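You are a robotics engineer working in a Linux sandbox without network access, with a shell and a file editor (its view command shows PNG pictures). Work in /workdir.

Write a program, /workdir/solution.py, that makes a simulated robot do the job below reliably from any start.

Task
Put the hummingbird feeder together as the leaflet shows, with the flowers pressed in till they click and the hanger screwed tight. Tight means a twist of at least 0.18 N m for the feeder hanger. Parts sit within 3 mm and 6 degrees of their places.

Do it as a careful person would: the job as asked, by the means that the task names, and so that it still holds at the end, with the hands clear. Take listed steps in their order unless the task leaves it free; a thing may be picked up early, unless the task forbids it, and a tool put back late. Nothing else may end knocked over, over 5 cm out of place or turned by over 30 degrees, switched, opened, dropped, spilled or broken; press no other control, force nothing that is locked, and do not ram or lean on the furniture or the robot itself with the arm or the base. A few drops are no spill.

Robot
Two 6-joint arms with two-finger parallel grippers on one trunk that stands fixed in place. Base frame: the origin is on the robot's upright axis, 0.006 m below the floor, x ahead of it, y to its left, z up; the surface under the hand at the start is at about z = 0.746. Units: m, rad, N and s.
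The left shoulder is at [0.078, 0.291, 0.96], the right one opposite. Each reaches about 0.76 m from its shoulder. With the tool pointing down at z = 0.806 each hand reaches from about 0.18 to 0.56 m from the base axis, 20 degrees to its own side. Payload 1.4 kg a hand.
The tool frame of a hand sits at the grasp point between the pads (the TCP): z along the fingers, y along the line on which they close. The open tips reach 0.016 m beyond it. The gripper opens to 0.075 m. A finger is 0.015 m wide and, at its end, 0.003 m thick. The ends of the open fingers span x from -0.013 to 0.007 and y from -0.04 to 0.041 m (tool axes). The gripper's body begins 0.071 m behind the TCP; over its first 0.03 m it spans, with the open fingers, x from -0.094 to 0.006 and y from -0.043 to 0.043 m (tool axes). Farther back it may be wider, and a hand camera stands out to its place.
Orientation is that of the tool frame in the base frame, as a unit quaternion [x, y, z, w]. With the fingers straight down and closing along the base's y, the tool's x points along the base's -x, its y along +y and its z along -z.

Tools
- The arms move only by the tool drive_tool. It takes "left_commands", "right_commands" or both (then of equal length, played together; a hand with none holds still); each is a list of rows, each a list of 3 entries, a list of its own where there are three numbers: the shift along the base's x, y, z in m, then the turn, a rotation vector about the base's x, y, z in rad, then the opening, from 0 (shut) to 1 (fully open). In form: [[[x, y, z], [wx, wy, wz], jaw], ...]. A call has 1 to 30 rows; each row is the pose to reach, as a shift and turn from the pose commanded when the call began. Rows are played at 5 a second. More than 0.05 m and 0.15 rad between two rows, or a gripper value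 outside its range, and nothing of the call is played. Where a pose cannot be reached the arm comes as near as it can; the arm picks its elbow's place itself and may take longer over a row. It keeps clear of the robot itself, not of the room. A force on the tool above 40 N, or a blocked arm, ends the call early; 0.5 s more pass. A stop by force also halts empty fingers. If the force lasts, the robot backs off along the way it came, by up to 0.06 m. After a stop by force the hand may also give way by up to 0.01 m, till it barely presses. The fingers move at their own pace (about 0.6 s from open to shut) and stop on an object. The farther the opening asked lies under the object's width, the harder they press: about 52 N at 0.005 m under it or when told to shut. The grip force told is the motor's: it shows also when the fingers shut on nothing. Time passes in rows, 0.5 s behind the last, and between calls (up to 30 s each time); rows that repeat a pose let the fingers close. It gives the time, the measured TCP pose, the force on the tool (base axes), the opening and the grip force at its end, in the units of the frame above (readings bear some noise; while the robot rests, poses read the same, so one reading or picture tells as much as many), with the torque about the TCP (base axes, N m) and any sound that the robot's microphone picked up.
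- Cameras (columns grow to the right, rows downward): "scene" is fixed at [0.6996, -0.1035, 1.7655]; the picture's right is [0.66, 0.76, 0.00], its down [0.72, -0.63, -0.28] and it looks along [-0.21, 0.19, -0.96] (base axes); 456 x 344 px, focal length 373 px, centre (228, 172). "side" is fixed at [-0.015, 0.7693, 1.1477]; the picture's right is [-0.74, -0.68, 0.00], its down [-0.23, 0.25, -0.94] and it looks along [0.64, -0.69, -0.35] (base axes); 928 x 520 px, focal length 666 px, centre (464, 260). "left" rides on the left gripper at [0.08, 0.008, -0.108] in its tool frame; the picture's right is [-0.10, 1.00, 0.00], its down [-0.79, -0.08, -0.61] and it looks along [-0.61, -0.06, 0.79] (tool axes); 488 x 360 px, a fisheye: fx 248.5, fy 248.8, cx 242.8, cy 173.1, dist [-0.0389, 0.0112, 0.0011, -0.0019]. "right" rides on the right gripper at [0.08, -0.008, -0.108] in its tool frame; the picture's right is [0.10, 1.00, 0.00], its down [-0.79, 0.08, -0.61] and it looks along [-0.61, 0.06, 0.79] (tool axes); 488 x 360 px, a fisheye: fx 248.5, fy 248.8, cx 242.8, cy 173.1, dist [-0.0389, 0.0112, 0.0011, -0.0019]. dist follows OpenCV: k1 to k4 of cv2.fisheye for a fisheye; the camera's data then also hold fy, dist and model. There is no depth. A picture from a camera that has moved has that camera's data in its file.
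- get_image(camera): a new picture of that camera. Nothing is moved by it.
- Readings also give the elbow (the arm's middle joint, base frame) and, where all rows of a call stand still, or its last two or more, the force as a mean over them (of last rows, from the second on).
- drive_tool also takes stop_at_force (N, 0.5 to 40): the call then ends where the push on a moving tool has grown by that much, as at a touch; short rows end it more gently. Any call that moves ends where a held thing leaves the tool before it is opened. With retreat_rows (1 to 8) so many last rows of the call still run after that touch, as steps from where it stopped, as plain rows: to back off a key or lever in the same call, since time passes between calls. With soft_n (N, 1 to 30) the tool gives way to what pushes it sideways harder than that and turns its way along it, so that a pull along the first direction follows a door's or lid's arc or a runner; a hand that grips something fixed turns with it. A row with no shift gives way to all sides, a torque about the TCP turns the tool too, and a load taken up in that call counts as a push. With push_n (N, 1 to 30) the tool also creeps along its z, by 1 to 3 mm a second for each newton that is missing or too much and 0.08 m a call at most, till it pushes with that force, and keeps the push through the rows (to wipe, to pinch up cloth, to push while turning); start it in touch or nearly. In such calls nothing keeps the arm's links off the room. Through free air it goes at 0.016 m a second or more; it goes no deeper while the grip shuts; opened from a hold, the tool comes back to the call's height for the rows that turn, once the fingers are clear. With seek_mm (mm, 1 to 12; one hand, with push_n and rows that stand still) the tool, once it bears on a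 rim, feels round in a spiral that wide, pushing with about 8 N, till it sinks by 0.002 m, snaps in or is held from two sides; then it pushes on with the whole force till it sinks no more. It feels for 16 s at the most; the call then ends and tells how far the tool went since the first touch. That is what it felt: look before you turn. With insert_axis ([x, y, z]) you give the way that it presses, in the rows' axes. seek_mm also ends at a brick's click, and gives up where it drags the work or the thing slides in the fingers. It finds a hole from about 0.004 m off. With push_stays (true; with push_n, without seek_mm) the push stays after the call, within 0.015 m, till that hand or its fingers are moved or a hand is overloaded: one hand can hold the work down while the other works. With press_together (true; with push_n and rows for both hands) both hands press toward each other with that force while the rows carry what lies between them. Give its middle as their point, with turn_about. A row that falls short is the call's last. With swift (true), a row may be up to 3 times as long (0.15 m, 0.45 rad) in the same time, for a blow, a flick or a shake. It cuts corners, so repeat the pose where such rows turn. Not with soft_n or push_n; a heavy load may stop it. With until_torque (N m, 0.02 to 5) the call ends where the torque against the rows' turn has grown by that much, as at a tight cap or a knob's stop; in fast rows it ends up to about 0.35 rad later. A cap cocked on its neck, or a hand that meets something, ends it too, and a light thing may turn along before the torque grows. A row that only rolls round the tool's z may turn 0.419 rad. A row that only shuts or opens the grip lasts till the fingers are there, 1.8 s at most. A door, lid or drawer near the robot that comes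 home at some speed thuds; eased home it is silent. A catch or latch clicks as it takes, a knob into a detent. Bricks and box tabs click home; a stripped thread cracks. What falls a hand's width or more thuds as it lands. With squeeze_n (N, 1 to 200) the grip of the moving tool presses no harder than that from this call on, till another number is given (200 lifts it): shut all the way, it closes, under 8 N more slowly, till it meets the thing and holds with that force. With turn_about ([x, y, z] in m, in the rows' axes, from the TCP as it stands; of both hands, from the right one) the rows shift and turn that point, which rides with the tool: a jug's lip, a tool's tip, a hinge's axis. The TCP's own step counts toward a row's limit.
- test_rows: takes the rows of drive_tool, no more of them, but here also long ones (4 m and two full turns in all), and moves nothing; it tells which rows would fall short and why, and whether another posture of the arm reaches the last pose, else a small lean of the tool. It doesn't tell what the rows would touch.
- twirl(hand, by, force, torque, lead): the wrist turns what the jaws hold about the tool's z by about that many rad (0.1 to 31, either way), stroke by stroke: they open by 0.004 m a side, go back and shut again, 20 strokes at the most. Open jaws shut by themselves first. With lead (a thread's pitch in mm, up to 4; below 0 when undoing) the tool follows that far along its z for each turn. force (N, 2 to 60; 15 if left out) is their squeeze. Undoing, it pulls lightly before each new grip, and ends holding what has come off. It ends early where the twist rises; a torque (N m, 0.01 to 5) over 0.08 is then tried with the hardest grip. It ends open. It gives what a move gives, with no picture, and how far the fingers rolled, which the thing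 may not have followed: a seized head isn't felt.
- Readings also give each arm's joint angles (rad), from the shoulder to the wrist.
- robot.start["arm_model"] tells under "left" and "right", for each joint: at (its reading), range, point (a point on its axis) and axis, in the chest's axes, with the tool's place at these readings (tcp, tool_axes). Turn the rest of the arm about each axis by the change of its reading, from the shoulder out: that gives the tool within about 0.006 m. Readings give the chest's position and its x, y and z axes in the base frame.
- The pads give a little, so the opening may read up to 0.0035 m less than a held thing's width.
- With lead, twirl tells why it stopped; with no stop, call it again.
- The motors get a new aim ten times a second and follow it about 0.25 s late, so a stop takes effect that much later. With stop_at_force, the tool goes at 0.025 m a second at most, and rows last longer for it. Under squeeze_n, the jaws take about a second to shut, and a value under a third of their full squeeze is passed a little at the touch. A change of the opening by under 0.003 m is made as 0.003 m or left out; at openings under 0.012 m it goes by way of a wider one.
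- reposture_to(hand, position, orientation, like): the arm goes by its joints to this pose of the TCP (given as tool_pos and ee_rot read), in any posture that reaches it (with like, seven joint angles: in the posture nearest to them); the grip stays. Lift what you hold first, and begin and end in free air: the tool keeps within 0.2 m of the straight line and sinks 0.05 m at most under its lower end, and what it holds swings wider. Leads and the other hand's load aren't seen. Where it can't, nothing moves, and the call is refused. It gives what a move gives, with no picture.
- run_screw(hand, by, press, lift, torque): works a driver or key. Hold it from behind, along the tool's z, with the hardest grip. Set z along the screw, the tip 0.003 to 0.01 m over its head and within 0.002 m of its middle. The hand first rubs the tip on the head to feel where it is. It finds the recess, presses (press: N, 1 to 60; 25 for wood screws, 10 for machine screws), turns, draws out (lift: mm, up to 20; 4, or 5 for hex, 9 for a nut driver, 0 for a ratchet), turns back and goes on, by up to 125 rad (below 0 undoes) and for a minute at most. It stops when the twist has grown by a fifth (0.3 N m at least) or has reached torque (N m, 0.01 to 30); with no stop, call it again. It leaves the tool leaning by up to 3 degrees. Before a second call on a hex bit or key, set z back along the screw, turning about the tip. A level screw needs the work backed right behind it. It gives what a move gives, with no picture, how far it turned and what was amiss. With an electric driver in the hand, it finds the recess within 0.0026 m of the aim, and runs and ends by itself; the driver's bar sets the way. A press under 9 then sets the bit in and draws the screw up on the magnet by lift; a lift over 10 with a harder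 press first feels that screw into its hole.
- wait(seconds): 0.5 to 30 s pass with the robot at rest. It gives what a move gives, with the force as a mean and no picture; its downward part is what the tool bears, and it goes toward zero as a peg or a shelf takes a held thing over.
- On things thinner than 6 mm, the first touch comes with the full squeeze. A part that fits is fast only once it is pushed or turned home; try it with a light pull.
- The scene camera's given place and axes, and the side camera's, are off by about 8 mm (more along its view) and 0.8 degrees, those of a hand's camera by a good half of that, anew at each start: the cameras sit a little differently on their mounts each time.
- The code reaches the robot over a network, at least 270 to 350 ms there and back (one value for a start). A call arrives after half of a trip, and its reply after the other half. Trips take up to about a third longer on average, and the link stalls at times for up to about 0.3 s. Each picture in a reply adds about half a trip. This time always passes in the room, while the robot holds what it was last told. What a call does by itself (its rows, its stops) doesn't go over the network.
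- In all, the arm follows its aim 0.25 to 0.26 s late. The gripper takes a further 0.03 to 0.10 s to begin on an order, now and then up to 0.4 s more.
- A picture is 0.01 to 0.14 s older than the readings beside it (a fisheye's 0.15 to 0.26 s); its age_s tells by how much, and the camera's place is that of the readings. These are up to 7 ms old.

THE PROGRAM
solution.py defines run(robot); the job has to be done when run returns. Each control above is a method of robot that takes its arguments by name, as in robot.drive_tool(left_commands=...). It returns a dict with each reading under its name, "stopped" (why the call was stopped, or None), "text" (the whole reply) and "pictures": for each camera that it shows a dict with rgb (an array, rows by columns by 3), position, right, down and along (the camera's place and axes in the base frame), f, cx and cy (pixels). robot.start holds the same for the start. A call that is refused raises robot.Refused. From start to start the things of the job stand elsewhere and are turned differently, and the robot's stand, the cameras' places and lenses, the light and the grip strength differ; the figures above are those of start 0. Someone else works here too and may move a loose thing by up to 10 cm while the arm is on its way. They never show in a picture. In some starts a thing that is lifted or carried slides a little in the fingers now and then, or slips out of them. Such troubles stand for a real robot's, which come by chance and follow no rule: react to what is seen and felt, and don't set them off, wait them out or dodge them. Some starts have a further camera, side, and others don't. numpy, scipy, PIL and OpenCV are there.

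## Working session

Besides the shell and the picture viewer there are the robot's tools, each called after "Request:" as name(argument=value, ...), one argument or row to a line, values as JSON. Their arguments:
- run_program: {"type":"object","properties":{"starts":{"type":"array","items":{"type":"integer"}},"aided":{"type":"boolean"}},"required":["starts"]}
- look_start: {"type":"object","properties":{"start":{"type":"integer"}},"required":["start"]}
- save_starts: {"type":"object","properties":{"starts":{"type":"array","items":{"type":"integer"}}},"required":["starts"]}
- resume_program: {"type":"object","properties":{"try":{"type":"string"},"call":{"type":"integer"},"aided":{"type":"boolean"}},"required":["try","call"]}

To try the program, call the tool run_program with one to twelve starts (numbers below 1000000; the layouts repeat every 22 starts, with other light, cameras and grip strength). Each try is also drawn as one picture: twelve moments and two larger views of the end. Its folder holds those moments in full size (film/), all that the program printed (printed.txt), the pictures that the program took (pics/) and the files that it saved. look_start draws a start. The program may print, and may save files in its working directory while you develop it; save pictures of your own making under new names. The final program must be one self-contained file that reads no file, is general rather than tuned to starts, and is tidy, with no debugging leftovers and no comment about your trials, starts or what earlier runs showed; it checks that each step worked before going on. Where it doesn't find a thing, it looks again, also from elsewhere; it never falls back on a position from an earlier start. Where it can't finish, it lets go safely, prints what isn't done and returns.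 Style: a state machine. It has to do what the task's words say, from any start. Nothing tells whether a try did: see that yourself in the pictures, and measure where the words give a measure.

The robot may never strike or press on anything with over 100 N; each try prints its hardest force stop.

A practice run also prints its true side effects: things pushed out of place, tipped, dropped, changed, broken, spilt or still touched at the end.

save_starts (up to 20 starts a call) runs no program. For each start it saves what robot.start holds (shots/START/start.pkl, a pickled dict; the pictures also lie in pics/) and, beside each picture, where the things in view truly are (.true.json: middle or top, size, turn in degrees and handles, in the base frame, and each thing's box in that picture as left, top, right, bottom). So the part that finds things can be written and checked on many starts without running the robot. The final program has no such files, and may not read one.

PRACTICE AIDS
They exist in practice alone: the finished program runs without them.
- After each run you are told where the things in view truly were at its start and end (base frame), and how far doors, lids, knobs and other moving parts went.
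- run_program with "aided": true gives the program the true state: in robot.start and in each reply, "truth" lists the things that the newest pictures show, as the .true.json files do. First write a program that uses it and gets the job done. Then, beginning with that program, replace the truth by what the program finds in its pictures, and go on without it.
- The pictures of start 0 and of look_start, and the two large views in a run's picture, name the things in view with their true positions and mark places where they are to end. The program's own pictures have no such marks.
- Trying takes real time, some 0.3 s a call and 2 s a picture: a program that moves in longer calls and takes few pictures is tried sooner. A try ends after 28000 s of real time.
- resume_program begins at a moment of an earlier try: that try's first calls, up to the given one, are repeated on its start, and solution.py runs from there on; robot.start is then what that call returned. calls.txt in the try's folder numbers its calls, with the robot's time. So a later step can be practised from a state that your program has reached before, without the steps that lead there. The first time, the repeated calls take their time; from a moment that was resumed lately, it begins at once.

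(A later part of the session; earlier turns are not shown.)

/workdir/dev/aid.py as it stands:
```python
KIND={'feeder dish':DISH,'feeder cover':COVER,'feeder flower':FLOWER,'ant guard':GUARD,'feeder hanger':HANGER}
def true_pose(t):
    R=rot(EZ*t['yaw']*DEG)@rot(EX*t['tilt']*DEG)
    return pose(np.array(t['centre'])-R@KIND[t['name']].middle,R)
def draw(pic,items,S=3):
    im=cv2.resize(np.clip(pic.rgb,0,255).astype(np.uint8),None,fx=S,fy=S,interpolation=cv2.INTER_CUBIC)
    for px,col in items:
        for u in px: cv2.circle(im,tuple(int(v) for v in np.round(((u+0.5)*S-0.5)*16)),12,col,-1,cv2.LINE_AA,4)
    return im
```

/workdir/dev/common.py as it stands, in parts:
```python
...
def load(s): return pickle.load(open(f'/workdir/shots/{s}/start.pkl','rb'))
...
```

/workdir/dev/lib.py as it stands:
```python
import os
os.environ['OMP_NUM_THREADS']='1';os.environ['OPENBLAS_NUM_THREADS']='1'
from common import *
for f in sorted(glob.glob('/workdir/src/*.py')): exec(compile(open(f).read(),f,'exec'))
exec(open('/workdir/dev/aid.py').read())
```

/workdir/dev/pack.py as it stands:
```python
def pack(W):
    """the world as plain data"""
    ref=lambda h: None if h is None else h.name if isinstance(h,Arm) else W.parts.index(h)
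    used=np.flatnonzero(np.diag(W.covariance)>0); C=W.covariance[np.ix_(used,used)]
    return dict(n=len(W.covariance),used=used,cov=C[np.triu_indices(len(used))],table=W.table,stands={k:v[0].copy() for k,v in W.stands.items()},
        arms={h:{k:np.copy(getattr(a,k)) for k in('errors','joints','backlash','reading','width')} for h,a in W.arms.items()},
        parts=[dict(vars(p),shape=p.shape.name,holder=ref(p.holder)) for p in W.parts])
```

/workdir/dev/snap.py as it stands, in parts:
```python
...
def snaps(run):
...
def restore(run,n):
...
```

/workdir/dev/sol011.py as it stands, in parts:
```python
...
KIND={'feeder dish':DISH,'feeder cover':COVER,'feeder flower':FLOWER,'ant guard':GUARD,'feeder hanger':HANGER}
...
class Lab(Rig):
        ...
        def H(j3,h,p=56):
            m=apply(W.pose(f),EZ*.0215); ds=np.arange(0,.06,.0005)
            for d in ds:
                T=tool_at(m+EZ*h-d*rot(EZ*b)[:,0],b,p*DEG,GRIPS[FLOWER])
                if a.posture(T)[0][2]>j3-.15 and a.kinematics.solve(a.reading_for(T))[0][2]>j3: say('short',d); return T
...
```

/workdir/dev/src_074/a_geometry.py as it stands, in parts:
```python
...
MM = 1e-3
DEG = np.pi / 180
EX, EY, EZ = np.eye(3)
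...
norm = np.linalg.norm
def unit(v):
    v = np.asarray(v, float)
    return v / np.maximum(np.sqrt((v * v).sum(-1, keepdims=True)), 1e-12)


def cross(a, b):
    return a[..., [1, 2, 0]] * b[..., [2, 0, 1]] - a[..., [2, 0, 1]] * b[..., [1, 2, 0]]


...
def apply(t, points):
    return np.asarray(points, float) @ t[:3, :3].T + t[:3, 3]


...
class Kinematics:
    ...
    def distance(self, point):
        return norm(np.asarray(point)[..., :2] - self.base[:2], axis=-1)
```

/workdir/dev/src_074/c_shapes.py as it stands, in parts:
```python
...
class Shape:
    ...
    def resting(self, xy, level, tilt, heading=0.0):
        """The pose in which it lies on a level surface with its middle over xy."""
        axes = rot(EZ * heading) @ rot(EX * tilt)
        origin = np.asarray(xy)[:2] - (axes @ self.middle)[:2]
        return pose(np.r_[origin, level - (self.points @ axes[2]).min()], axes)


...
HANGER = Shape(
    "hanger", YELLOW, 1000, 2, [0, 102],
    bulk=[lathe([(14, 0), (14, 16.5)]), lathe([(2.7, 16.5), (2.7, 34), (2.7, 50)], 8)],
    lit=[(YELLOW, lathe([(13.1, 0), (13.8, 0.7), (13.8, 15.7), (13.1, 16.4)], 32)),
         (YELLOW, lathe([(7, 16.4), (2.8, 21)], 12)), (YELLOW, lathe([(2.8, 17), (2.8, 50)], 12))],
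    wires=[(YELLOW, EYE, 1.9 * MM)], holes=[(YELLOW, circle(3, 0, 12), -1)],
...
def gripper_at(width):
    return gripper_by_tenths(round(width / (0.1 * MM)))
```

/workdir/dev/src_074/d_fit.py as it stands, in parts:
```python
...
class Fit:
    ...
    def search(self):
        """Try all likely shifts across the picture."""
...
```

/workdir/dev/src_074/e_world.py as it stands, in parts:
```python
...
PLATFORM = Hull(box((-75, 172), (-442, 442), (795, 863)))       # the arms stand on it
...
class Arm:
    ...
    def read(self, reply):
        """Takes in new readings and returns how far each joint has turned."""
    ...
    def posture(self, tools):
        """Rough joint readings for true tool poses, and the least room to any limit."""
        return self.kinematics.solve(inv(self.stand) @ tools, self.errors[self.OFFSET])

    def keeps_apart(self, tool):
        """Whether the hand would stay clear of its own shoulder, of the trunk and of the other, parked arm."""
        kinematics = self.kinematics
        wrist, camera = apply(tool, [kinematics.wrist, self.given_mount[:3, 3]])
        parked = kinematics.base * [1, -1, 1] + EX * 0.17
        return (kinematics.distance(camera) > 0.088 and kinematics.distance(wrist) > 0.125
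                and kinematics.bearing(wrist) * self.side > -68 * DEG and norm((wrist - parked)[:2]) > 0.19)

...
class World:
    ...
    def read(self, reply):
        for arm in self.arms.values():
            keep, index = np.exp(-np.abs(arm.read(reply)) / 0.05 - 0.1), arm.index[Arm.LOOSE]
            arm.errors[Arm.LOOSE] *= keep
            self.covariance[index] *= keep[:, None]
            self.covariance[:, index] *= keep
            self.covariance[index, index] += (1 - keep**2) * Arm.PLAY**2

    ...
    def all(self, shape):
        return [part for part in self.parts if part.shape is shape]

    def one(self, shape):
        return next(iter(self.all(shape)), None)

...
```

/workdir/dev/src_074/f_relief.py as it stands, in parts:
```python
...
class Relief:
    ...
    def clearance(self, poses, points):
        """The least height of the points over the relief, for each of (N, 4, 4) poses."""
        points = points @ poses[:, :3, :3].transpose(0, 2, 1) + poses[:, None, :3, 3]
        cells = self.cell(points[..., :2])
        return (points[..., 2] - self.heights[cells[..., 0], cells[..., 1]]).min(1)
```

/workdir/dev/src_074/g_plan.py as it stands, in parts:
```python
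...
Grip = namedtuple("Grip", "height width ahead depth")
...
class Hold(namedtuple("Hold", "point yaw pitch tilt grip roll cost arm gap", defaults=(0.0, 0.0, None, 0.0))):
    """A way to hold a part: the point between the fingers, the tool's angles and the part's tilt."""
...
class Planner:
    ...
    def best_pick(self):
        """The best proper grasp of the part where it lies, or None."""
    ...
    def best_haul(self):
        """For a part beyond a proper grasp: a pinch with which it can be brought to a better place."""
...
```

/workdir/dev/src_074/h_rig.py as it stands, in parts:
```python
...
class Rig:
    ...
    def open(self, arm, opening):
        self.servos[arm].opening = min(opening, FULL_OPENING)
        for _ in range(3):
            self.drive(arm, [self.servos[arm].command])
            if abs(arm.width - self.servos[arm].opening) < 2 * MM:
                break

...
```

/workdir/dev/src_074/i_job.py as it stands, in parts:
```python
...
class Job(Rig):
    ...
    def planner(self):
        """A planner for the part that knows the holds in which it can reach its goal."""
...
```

View /workdir/dev/a.png

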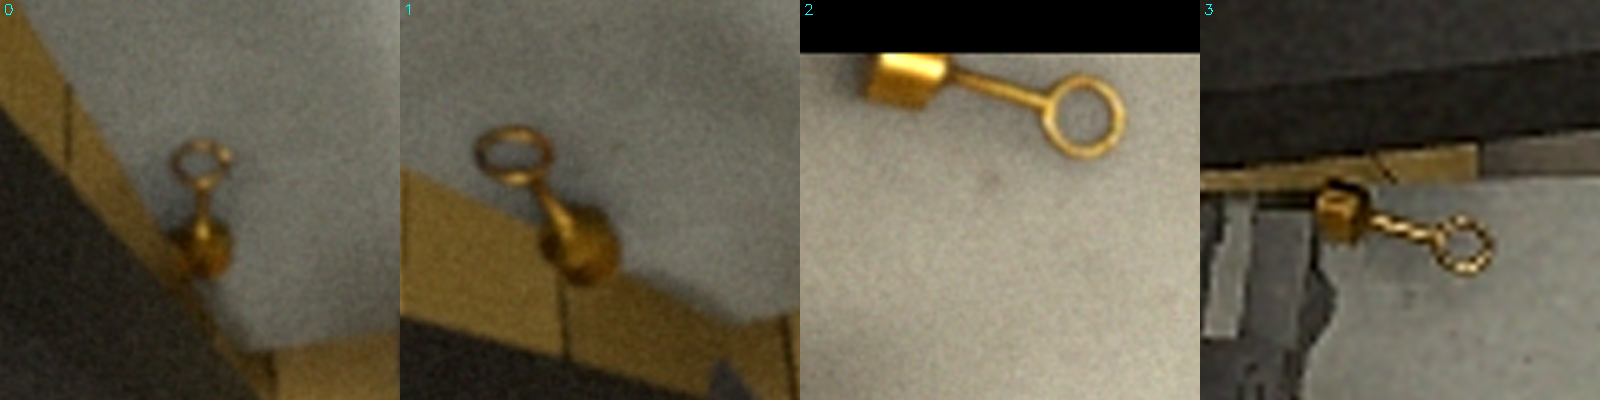

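```bash
cd /workdir/dev && cat > t74.py <<'EOF'
from snap import *
S,L=snaps('077_start7077'); n=max(k for k in S if k<=308); J,P=restore('077_start7077',n); W=J.world; H=W.one(HANGER); J.part=H
print('table',W.table)
at=HANGER.resting((0.174,-0.292),W.table,102*DEG,161*DEG); print('knob',apply(at,EZ*.008),'eye',apply(at,EZ*.061)); H.local=at
pl=J.planner(); print(pl.best_pick(),pl.best_haul())
for name,h,w in (('knob',9,28),('stem',40,6),('eye',61,25)):
    c=apply(at,EZ*h*MM); out=[]
    for arm in W.arms.values():
        A=[(y,p,r) for y in range(-180,180,15) for p in range(-60,71,10) for r in range(-90,91,15)]
        T=np.array([Hold(c,y*DEG,p*DEG,0,Grip(0,0,0,13*MM),r*DEG).tool for y,p,r in A])
        room=arm.posture(T)[1]; pts=gripper_at((w+12)*MM).points
        for i in np.flatnonzero(room>0.02):
            t=T[i]; p=apply(t,pts)
            if abs(t[2,1])>.2 or abs(t[:3,1]@at[:3,2])>(.75 if name!='stem' else .5): continue
            low=p[:,2].min()-W.table
            if low<-0.006: continue
            d=PLATFORM.distance(p).min()
            if d>0.003: out.append((round(d*1e3),arm.name,A[i],round(room[i],2),round(low*1e3),arm.keeps_apart(t),round(pl.tight.clearance(t[None],pts)[0]*1e3)))
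    print(name,len(out)); [print('  ',o) for o in sorted(out,reverse=True)[:10]]
EOF
python3 t74.py
```

```text
table 0.735691816584704
knob [ 0.1648 -0.3187  0.7513] eye [ 0.1817 -0.2697  0.7403]
None None
knob 1
   (4, 'right', (15, -40, -15), np.float64(0.67), 0, np.True_, -119)
stem 1
   (10, 'right', (30, -40, -15), np.float64(0.67), -5, np.True_, -121)
eye 5
   (12, 'right', (15, -30, -15), np.float64(0.79), -2, np.True_, -124)
   (8, 'right', (30, -30, 0), np.float64(0.79), 1, np.True_, -127)
   (4, 'right', (45, -30, 15), np.float64(0.76), -2, np.True_, -129)
   (4, 'right', (0, -20, -30), np.float64(0.62), -3, np.True_, -123)
   (4, 'left', (45, -30, 15), np.float64(0.3), -2, np.False_, -129)
```

```bash
cd /workdir/dev && ls ../runs/*/log.pkl | wc -l; grep -l "left the tool" ../runs/*/printed.txt ../runs/*/o.txt 2>/dev/null | xargs -n1 dirname | sort -u | while read d; do [ -f $d/log.pkl ] && echo $d; done > slipruns.txt; wc -l slipruns.txt; cat > t75.py <<'EOF'
from lib import *
import re
for d in open('slipruns.txt').read().split():
    L=pickle.load(open(d+'/log.pkl','rb')); sq={'left':200,'right':200}; T=open(d+'/o.txt').read().split('\n')
    for i,(n,k,r) in enumerate(L):
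        if n!='drive_tool' or isinstance(r,str): continue
        h='left' if 'left_commands' in k else 'right'
        sq[h]=k.get('squeeze_n',sq[h])
        if r['stopped'] and 'left the tool' in r['stopped']:
            st=[l for l in T if ' == ' in l and l.split()[0].isdigit() and int(l.split()[0])<i]
            name=' '.join(st[-1].split()[2:4]) if st else '?'
            p=np.array(r[h+'_tool_pos']); kind=[v for v in KIND if name.split()[-1] in v]
            before=[];after=None
            for n2,k2,r2 in L[:i]:
                if not isinstance(r2,str) and r2.get('truth') and k2.get('camera')=='scene': before=r2['truth']
            for n2,k2,r2 in L[i+1:i+25]:
                if not isinstance(r2,str) and r2.get('truth') and kind and n2=='get_image':
                    c=[t for t in r2['truth'] if t['name']==kind[0] and (kind[0]!='feeder flower' or all(norm(np.array(t['centre'])-u['centre'])>.004 for u in before if 'centre' in u) and t['centre'][2]<.765)]
                    if c: after=min(c,key=lambda t:norm(t['centre']-p)); break
            if after is None:
                m=[re.search(r'\[(-?\d+) (-?\d+) (-?\d+)\]',l) for l in T if 'adopt? '+name.split()[-1] in l and i<int(l.split()[0])<i+60]
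                after=dict(centre=np.array(m[0].groups(),float)/1e3) if m and m[0] else None
            if after:
                R=Rotation.from_quat(r[h+'_ee_rot']).as_matrix(); v=np.array(after['centre'])-p; y=unit(R[:,1]*[1,1,0]); f=cross(y,EZ)
                print(d[8:].ljust(16),name.ljust(16),'sq',sq[h],re.search(r'row \d+',r['stopped'])[0],'/',len(k[h+'_commands']),'fall',round(-v[2]*1e3),'dist',round(norm(v[:2])*1e3),'fwd',round(v@f*1e3),'side',round(v@y*1e3),'pitch',round(np.degrees(np.arccos(-R[2,2]))),'w',r[h+'_grip_width'])
EOF
timeout 560 python3 t75.py | sort -k3,3 -s
```

```text
223
39 slipruns.txt
012_start1       SET_DOWN ant     sq 30 row 7 / 7 fall 24 dist 5 fwd -2 side 4 pitch 5 w 0.0273
023_start23      INSERT ant       sq 200 row 5 / 18 fall 119 dist 34 fwd 10 side -33 pitch 19 w 0.0
044_start7020    INSERT ant       sq 200 row 4 / 19 fall 92 dist 62 fwd 9 side -61 pitch 21 w 0.0
044_start7026    INSERT ant       sq 200 row 6 / 14 fall 120 dist 68 fwd 22 side -64 pitch 20 w 0.0
012_start14      RECOVER cover    sq 30 row 7 / 16 fall 185 dist 17 fwd 10 side -14 pitch 11 w 0.0
022_start10      INSERT cover     sq 200 row 7 / 15 fall 118 dist 54 fwd 15 side 52 pitch 23 w 0.0
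023_start23      GRASP cover      sq 200 row 7 / 7 fall 42 dist 1 fwd -1 side 0 pitch 19 w 0.0
023_start35      INSERT cover     sq 200 row 5 / 13 fall 99 dist 49 fwd 28 side 40 pitch 16 w 0.0
036_start5031    INSERT cover     sq 200 row 4 / 12 fall 101 dist 46 fwd 12 side 45 pitch 19 w 0.0
041_start6007    INSERT cover     sq 200 row 5 / 15 fall 119 dist 57 fwd 21 side 53 pitch 18 w 0.0
041_start6012    INSERT cover     sq 200 row 5 / 25 fall 96 dist 75 fwd 4 side 75 pitch 15 w 0.0
055_start8042    INSERT cover     sq 200 row 3 / 15 fall 120 dist 12 fwd 11 side 3 pitch 18 w 0.0
055_start8042    INSERT cover     sq 200 row 9 / 15 fall 119 dist 67 fwd 2 side 67 pitch 17 w 0.0
041_start6015    SET_DOWN dish    sq 200 row 4 / 18 fall 70 dist 82 fwd 7 side 81 pitch 29 w 0.0
051_start20006   SET_DOWN dish    sq 200 row 7 / 7 fall 65 dist 22 fwd 18 side -13 pitch 22 w 0.0
053_start20006   SET_DOWN dish    sq 200 row 6 / 7 fall 60 dist 158 fwd 137 side -79 pitch 21 w 0.0
012_start1       GRASP flower     sq 30 row 7 / 7 fall 49 dist 23 fwd 0 side -23 pitch 20 w 0.0
012_start1       INSERT flower    sq 30 row 7 / 25 fall 195 dist 80 fwd 80 side 3 pitch 13 w 0.0
012_start8       RECOVER flower   sq 30 row 18 / 18 fall 225 dist 54 fwd 47 side 26 pitch 6 w 0.0
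012_start8       INSERT flower    sq 30 row 8 / 18 fall 166 dist 240 fwd -204 side 127 pitch 13 w 0.0
012_start8       GRASP flower     sq 30 row 1 / 3 fall 15 dist 24 fwd -24 side 0 pitch 42 w 0.0
012_start8       GRASP flower     sq 30 row 1 / 3 fall 8 dist 27 fwd -26 side -4 pitch 40 w 0.0051
013_start2       INSERT flower    sq 200 row 4 / 8 fall 91 dist 68 fwd -47 side -49 pitch 21 w 0.0
022_start20      GRASP flower     sq 200 row 2 / 2 fall 8 dist 57 fwd -53 side 21 pitch 53 w 0.0
022_start21      GRASP flower     sq 200 row 7 / 7 fall 35 dist 214 fwd -211 side -38 pitch 42 w 0.0
022_start6       SET_DOWN flower  sq 200 row 19 / 20 fall 61 dist 80 fwd 80 side -5 pitch 48 w 0.0
022_start6       SET_DOWN flower  sq 200 row 23 / 23 fall 45 dist 24 fwd -17 side 18 pitch 26 w 0.0
022_start6       SET_DOWN flower  sq 200 row 16 / 18 fall 48 dist 136 fwd -135 side -15 pitch 51 w 0.0
023_start26      INSERT flower    sq 200 row 4 / 12 fall 110 dist 30 fwd -27 side -13 pitch 19 w 0.0
032_start90      INSERT flower    sq 200 row 4 / 14 fall 86 dist 17 fwd 17 side 0 pitch 19 w 0.0
036_start5023    INSERT flower    sq 200 row 4 / 20 fall 114 dist 35 fwd 35 side -1 pitch 35 w 0.0
036_start5025    INSERT flower    sq 200 row 14 / 30 fall 98 dist 36 fwd 4 side -36 pitch 25 w 0.0
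041_start6007    SET_DOWN flower  sq 200 row 21 / 21 fall 35 dist 166 fwd 148 side 75 pitch 44 w 0.0
041_start6007    GRASP flower     sq 200 row 7 / 7 fall 36 dist 29 fwd -12 side 26 pitch 10 w 0.0
041_start6015    INSERT flower    sq 200 row 18 / 29 fall 92 dist 65 fwd 41 side 51 pitch 23 w 0.0
042_start6036    GRASP flower     sq 200 row 7 / 7 fall 50 dist 40 fwd 40 side 3 pitch 21 w 0.0
042_start6036    INSERT flower    sq 200 row 15 / 25 fall 81 dist 143 fwd 116 side 85 pitch 19 w 0.0
042_start6041    SET_DOWN flower  sq 200 row 4 / 21 fall 61 dist 29 fwd -29 side -5 pitch 24 w 0.0
055_start8042    INSERT flower    sq 200 row 5 / 14 fall 123 dist 68 fwd 62 side -28 pitch 17 w 0.0
055_start8044    SET_DOWN flower  sq 200 row 7 / 10 fall 66 dist 55 fwd -13 side -53 pitch 18 w 0.0
056_start8045    SET_DOWN flower  sq 200 row 24 / 27 fall 49 dist 60 fwd 58 side -16 pitch 44 w 0.0
058_start8050    INSERT flower    sq 200 row 7 / 12 fall 88 dist 69 fwd -68 side -12 pitch 20 w 0.0
058_start8054    SET_DOWN flower  sq 200 row 13 / 14 fall 52 dist 54 fwd 44 side -31 pitch 58 w 0.0
058_start8055    INSERT flower    sq 200 row 4 / 13 fall 110 dist 82 fwd 44 side -69 pitch 22 w 0.0
019_start5       SET_DOWN hanger  sq 200 row 5 / 23 fall 54 dist 31 fwd 21 side -23 pitch 37 w 0.0
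022_start21      GRASP hanger     sq 200 row 7 / 7 fall 47 dist 20 fwd -17 side 11 pitch 53 w 0.0
023_start23      SET_DOWN hanger  sq 200 row 11 / 13 fall 42 dist 47 fwd 4 side 47 pitch 20 w 0.0
032_start90      GRASP hanger     sq 200 row 7 / 7 fall 45 dist 14 fwd -14 side -4 pitch 52 w 0.0
036_start5031    GRASP hanger     sq 200 row 7 / 7 fall 36 dist 26 fwd -26 side 0 pitch 49 w 0.0
040_start5026    SET_DOWN hanger  sq 200 row 19 / 21 fall 47 dist 97 fwd 90 side 34 pitch 35 w 0.0
040_start5034    INSERT hanger    sq 200 row 10 / 24 fall 117 dist 144 fwd -106 side 97 pitch 4 w 0.017
042_start6041    SET_DOWN hanger  sq 200 row 27 / 27 fall 9 dist 21 fwd -21 side 3 pitch 49 w 0.0017
054_start8023    SET_DOWN hanger  sq 200 row 4 / 19 fall 81 dist 125 fwd 125 side -5 pitch 38 w 0.0
054_start8023    SET_DOWN hanger  sq 200 row 9 / 20 fall 48 dist 71 fwd 61 side -37 pitch 12 w 0.0
055_start8041    SET_DOWN hanger  sq 200 row 24 / 24 fall 35 dist 98 fwd 95 side -25 pitch 36 w 0.0
057_start8041    SET_DOWN hanger  sq 200 row 6 / 8 fall 46 dist 195 fwd 150 side 124 pitch 6 w 0.0
073_start8062    GRASP hanger     sq 200 row 6 / 7 fall 9 dist 5 fwd -4 side 3 pitch 4 w 0.0051
073_start8066    SET_DOWN hanger  sq 200 row 4 / 28 fall 154 dist 94 fwd 12 side 93 pitch 49 w 0.0
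077_start7077    GRASP hanger     sq 200 row 6 / 7 fall 33 dist 24 fwd -24 side -3 pitch 49 w 0.0
```

```bash
cd /workdir && cmp solution.py dev/final_074.py && echo same && cat dev/ends.py && python3 dev/ends.py 074 && cp dev/a.png dev/b.png && python3 dev/ends.py 075 && python3 -c "
import cv2,numpy as np
a,b=cv2.imread('dev/b.png'),cv2.imread('dev/a.png'); cv2.imwrite('dev/a.png',np.vstack([a,b])); print(a.shape)"
```

```text
same
import sys,glob,cv2,numpy as np
ims=[]
for d in sorted(glob.glob(f'/workdir/runs/{sys.argv[1]}_*')):
    if sys.argv[2:] and d.split('start')[-1] not in sys.argv[2:]: continue
    f=sorted(glob.glob(d+'/pics/*.png'))[-1]; im=cv2.imread(f); b,g,r=cv2.split(im.astype(int))
    m=((r-g>.5*r)&(r>60)&(g-b<15)).astype(np.uint8); n,l,st,c=cv2.connectedComponentsWithStats(m); c=c[1+st[1:,4].argmax()] if n>1 else np.array([244,180])
    k=1.25; im=cv2.warpAffine(im,np.array([[k,0,125-k*c[0]],[0,k,95-k*c[1]]]),(250,250),flags=cv2.INTER_CUBIC)[::-1,::-1].copy()
    cv2.putText(im,d.split('start')[-1],(4,16),0,.55,(255,255,0),1); ims.append(im)
while len(ims)%4: ims.append(ims[0]*0)
cv2.imwrite('/workdir/dev/a.png',np.vstack([np.hstack(ims[i:i+4]) for i in range(0,len(ims),4)]))
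(750, 1000, 3)
```

View /workdir/dev/a.png

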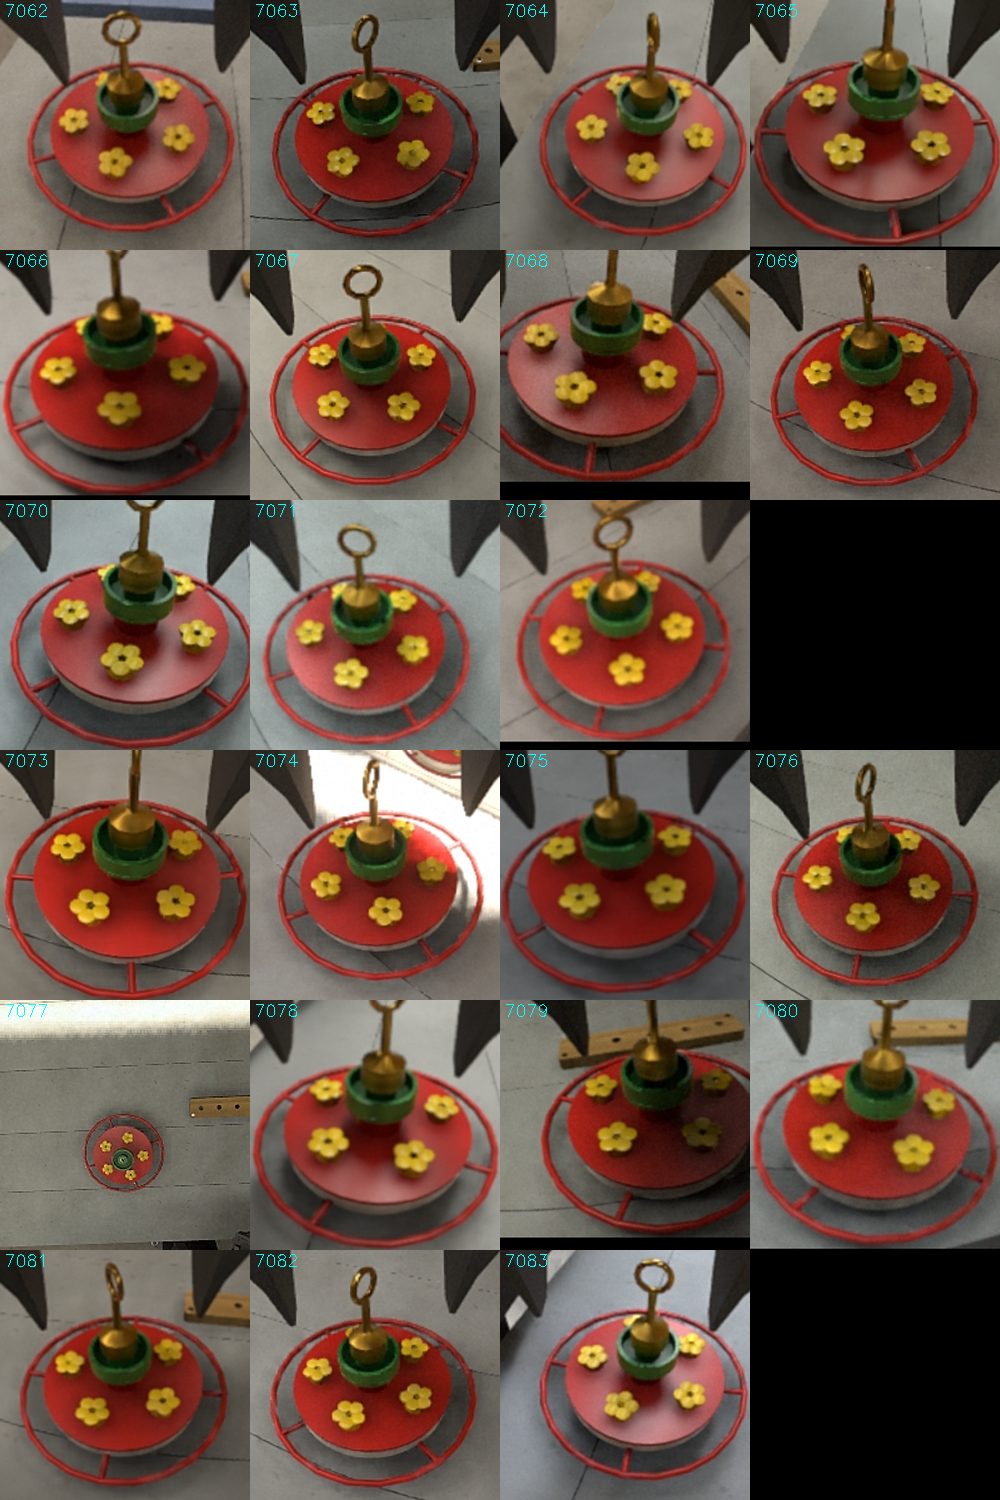

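Request:
run_program(
  starts=[7084,7085,7086],
)

```text
start 7084: the program ran to its end; ended at 1067 s after 539 calls; force stops 0; side effects: none; picture: runs/078_start7084/film.png
truly, at the start (base frame, m): feeder dish middle [0.564, 0.195, 0.773], turned 179.0 degrees; feeder cover middle [0.413, 0.406, 0.748], turned -171.0 degrees; ant guard middle [0.691, 0.015, 0.741], turned 79.0 degrees; feeder flower middle [0.54, 0.05, 0.744], turned 109.0 degrees; feeder flower middle [0.574, -0.005, 0.744], turned 52.0 degrees; feeder flower middle [0.377, -0.046, 0.744], turned -145.0 degrees; feeder flower middle [0.529, -0.257, 0.744], turned 62.0 degrees; feeder flower middle [0.404, -0.225, 0.744], turned -165.0 degrees; feeder hanger middle [0.384, 0.131, 0.742], turned 11.0 degrees
truly, at the end (base frame, m): feeder dish middle [0.328, 0.594, 0.773], turned -136.0 degrees; feeder cover middle [0.327, 0.594, 0.771], turned -154.0 degrees; ant guard middle [0.327, 0.593, 0.795], turned 136.0 degrees; feeder flower middle [0.371, 0.586, 0.767], turned 166.0 degrees; feeder flower middle [0.348, 0.634, 0.767], turned 106.0 degrees; feeder flower middle [0.287, 0.574, 0.767], turned 165.0 degrees; feeder flower middle [0.296, 0.626, 0.767], turned -104.0 degrees; feeder flower middle [0.333, 0.549, 0.767], turned -32.0 degrees; feeder hanger middle [0.328, 0.594, 0.839], turned -124.0 degrees
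insert: stopped in row 10 (left hand): the held thing left the tool; the commanded pose is now the measured one
set_down: stopped in row 7 (left hand): the held thing left the tool; the commanded pose is now the measured one
set_down: stopped in row 6 (left hand): the held thing left the tool; the commanded pose is now the measured one
insert: stopped in row 6 (left hand): the held thing left the tool; the commanded pose is now the measured one
The feeder is put together.

start 7085: the program ran to its end; ended at 872 s after 436 calls; force stops 0; side effects: none; picture: runs/078_start7085/film.png
truly, at the start (base frame, m): feeder dish middle [0.477, 0.077, 0.773], turned -88.0 degrees; feeder cover middle [0.49, 0.303, 0.748], turned -60.0 degrees; ant guard middle [0.425, -0.314, 0.741], turned -163.0 degrees; feeder flower middle [0.697, -0.206, 0.744], turned -32.0 degrees; feeder flower middle [0.57, -0.054, 0.744], turned -128.0 degrees; feeder flower middle [0.645, -0.03, 0.744], turned 26.0 degrees; feeder flower middle [0.65, -0.097, 0.744], turned 143.0 degrees; feeder flower middle [0.384, -0.239, 0.744], turned -129.0 degrees; feeder hanger middle [0.405, -0.104, 0.742], turned -45.0 degrees
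truly, at the end (base frame, m): feeder dish middle [0.369, 0.01, 0.773], turned -113.0 degrees; feeder cover middle [0.369, 0.01, 0.771], turned -117.0 degrees; ant guard middle [0.369, 0.01, 0.794], turned -136.0 degrees; feeder flower middle [0.324, 0.017, 0.767], turned 33.0 degrees; feeder flower middle [0.409, 0.031, 0.767], turned -112.0 degrees; feeder flower middle [0.361, 0.055, 0.767], turned 42.0 degrees; feeder flower middle [0.4, -0.022, 0.767], turned -132.0 degrees; feeder flower middle [0.348, -0.03, 0.767], turned -97.0 degrees; feeder hanger middle [0.369, 0.01, 0.839], turned -121.0 degrees
approach: no way to take up the flower
The feeder is put together.

start 7086: the program ran to its end; ended at 810 s after 422 calls; force stops 0; side effects: none; picture: runs/078_start7086/film.png
truly, at the start (base frame, m): feeder dish middle [0.49, -0.049, 0.771], turned 84.0 degrees; feeder cover middle [0.557, 0.22, 0.746], turned -96.0 degrees; ant guard middle [0.575, -0.434, 0.738], turned 156.0 degrees; feeder flower middle [0.518, -0.185, 0.742], turned -112.0 degrees; feeder flower middle [0.433, -0.416, 0.742], turned 87.0 degrees; feeder flower middle [0.744, -0.135, 0.742], turned -86.0 degrees; feeder flower middle [0.361, -0.205, 0.742], turned -26.0 degrees; feeder flower middle [0.746, -0.068, 0.742], turned -141.0 degrees; feeder hanger middle [0.598, -0.282, 0.74], turned -10.0 degrees
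truly, at the end (base frame, m): feeder dish middle [0.399, -0.105, 0.771], turned 57.0 degrees; feeder cover middle [0.398, -0.105, 0.769], turned -164.0 degrees; ant guard middle [0.398, -0.106, 0.792], turned 174.0 degrees; feeder flower middle [0.355, -0.118, 0.765], turned -129.0 degrees; feeder flower middle [0.426, -0.07, 0.765], turned 118.0 degrees; feeder flower middle [0.373, -0.068, 0.765], turned -119.0 degrees; feeder flower middle [0.441, -0.121, 0.765], turned -75.0 degrees; feeder flower middle [0.397, -0.15, 0.765], turned 152.0 degrees; feeder hanger middle [0.399, -0.105, 0.837], turned -78.0 degrees
The feeder is put together.
```

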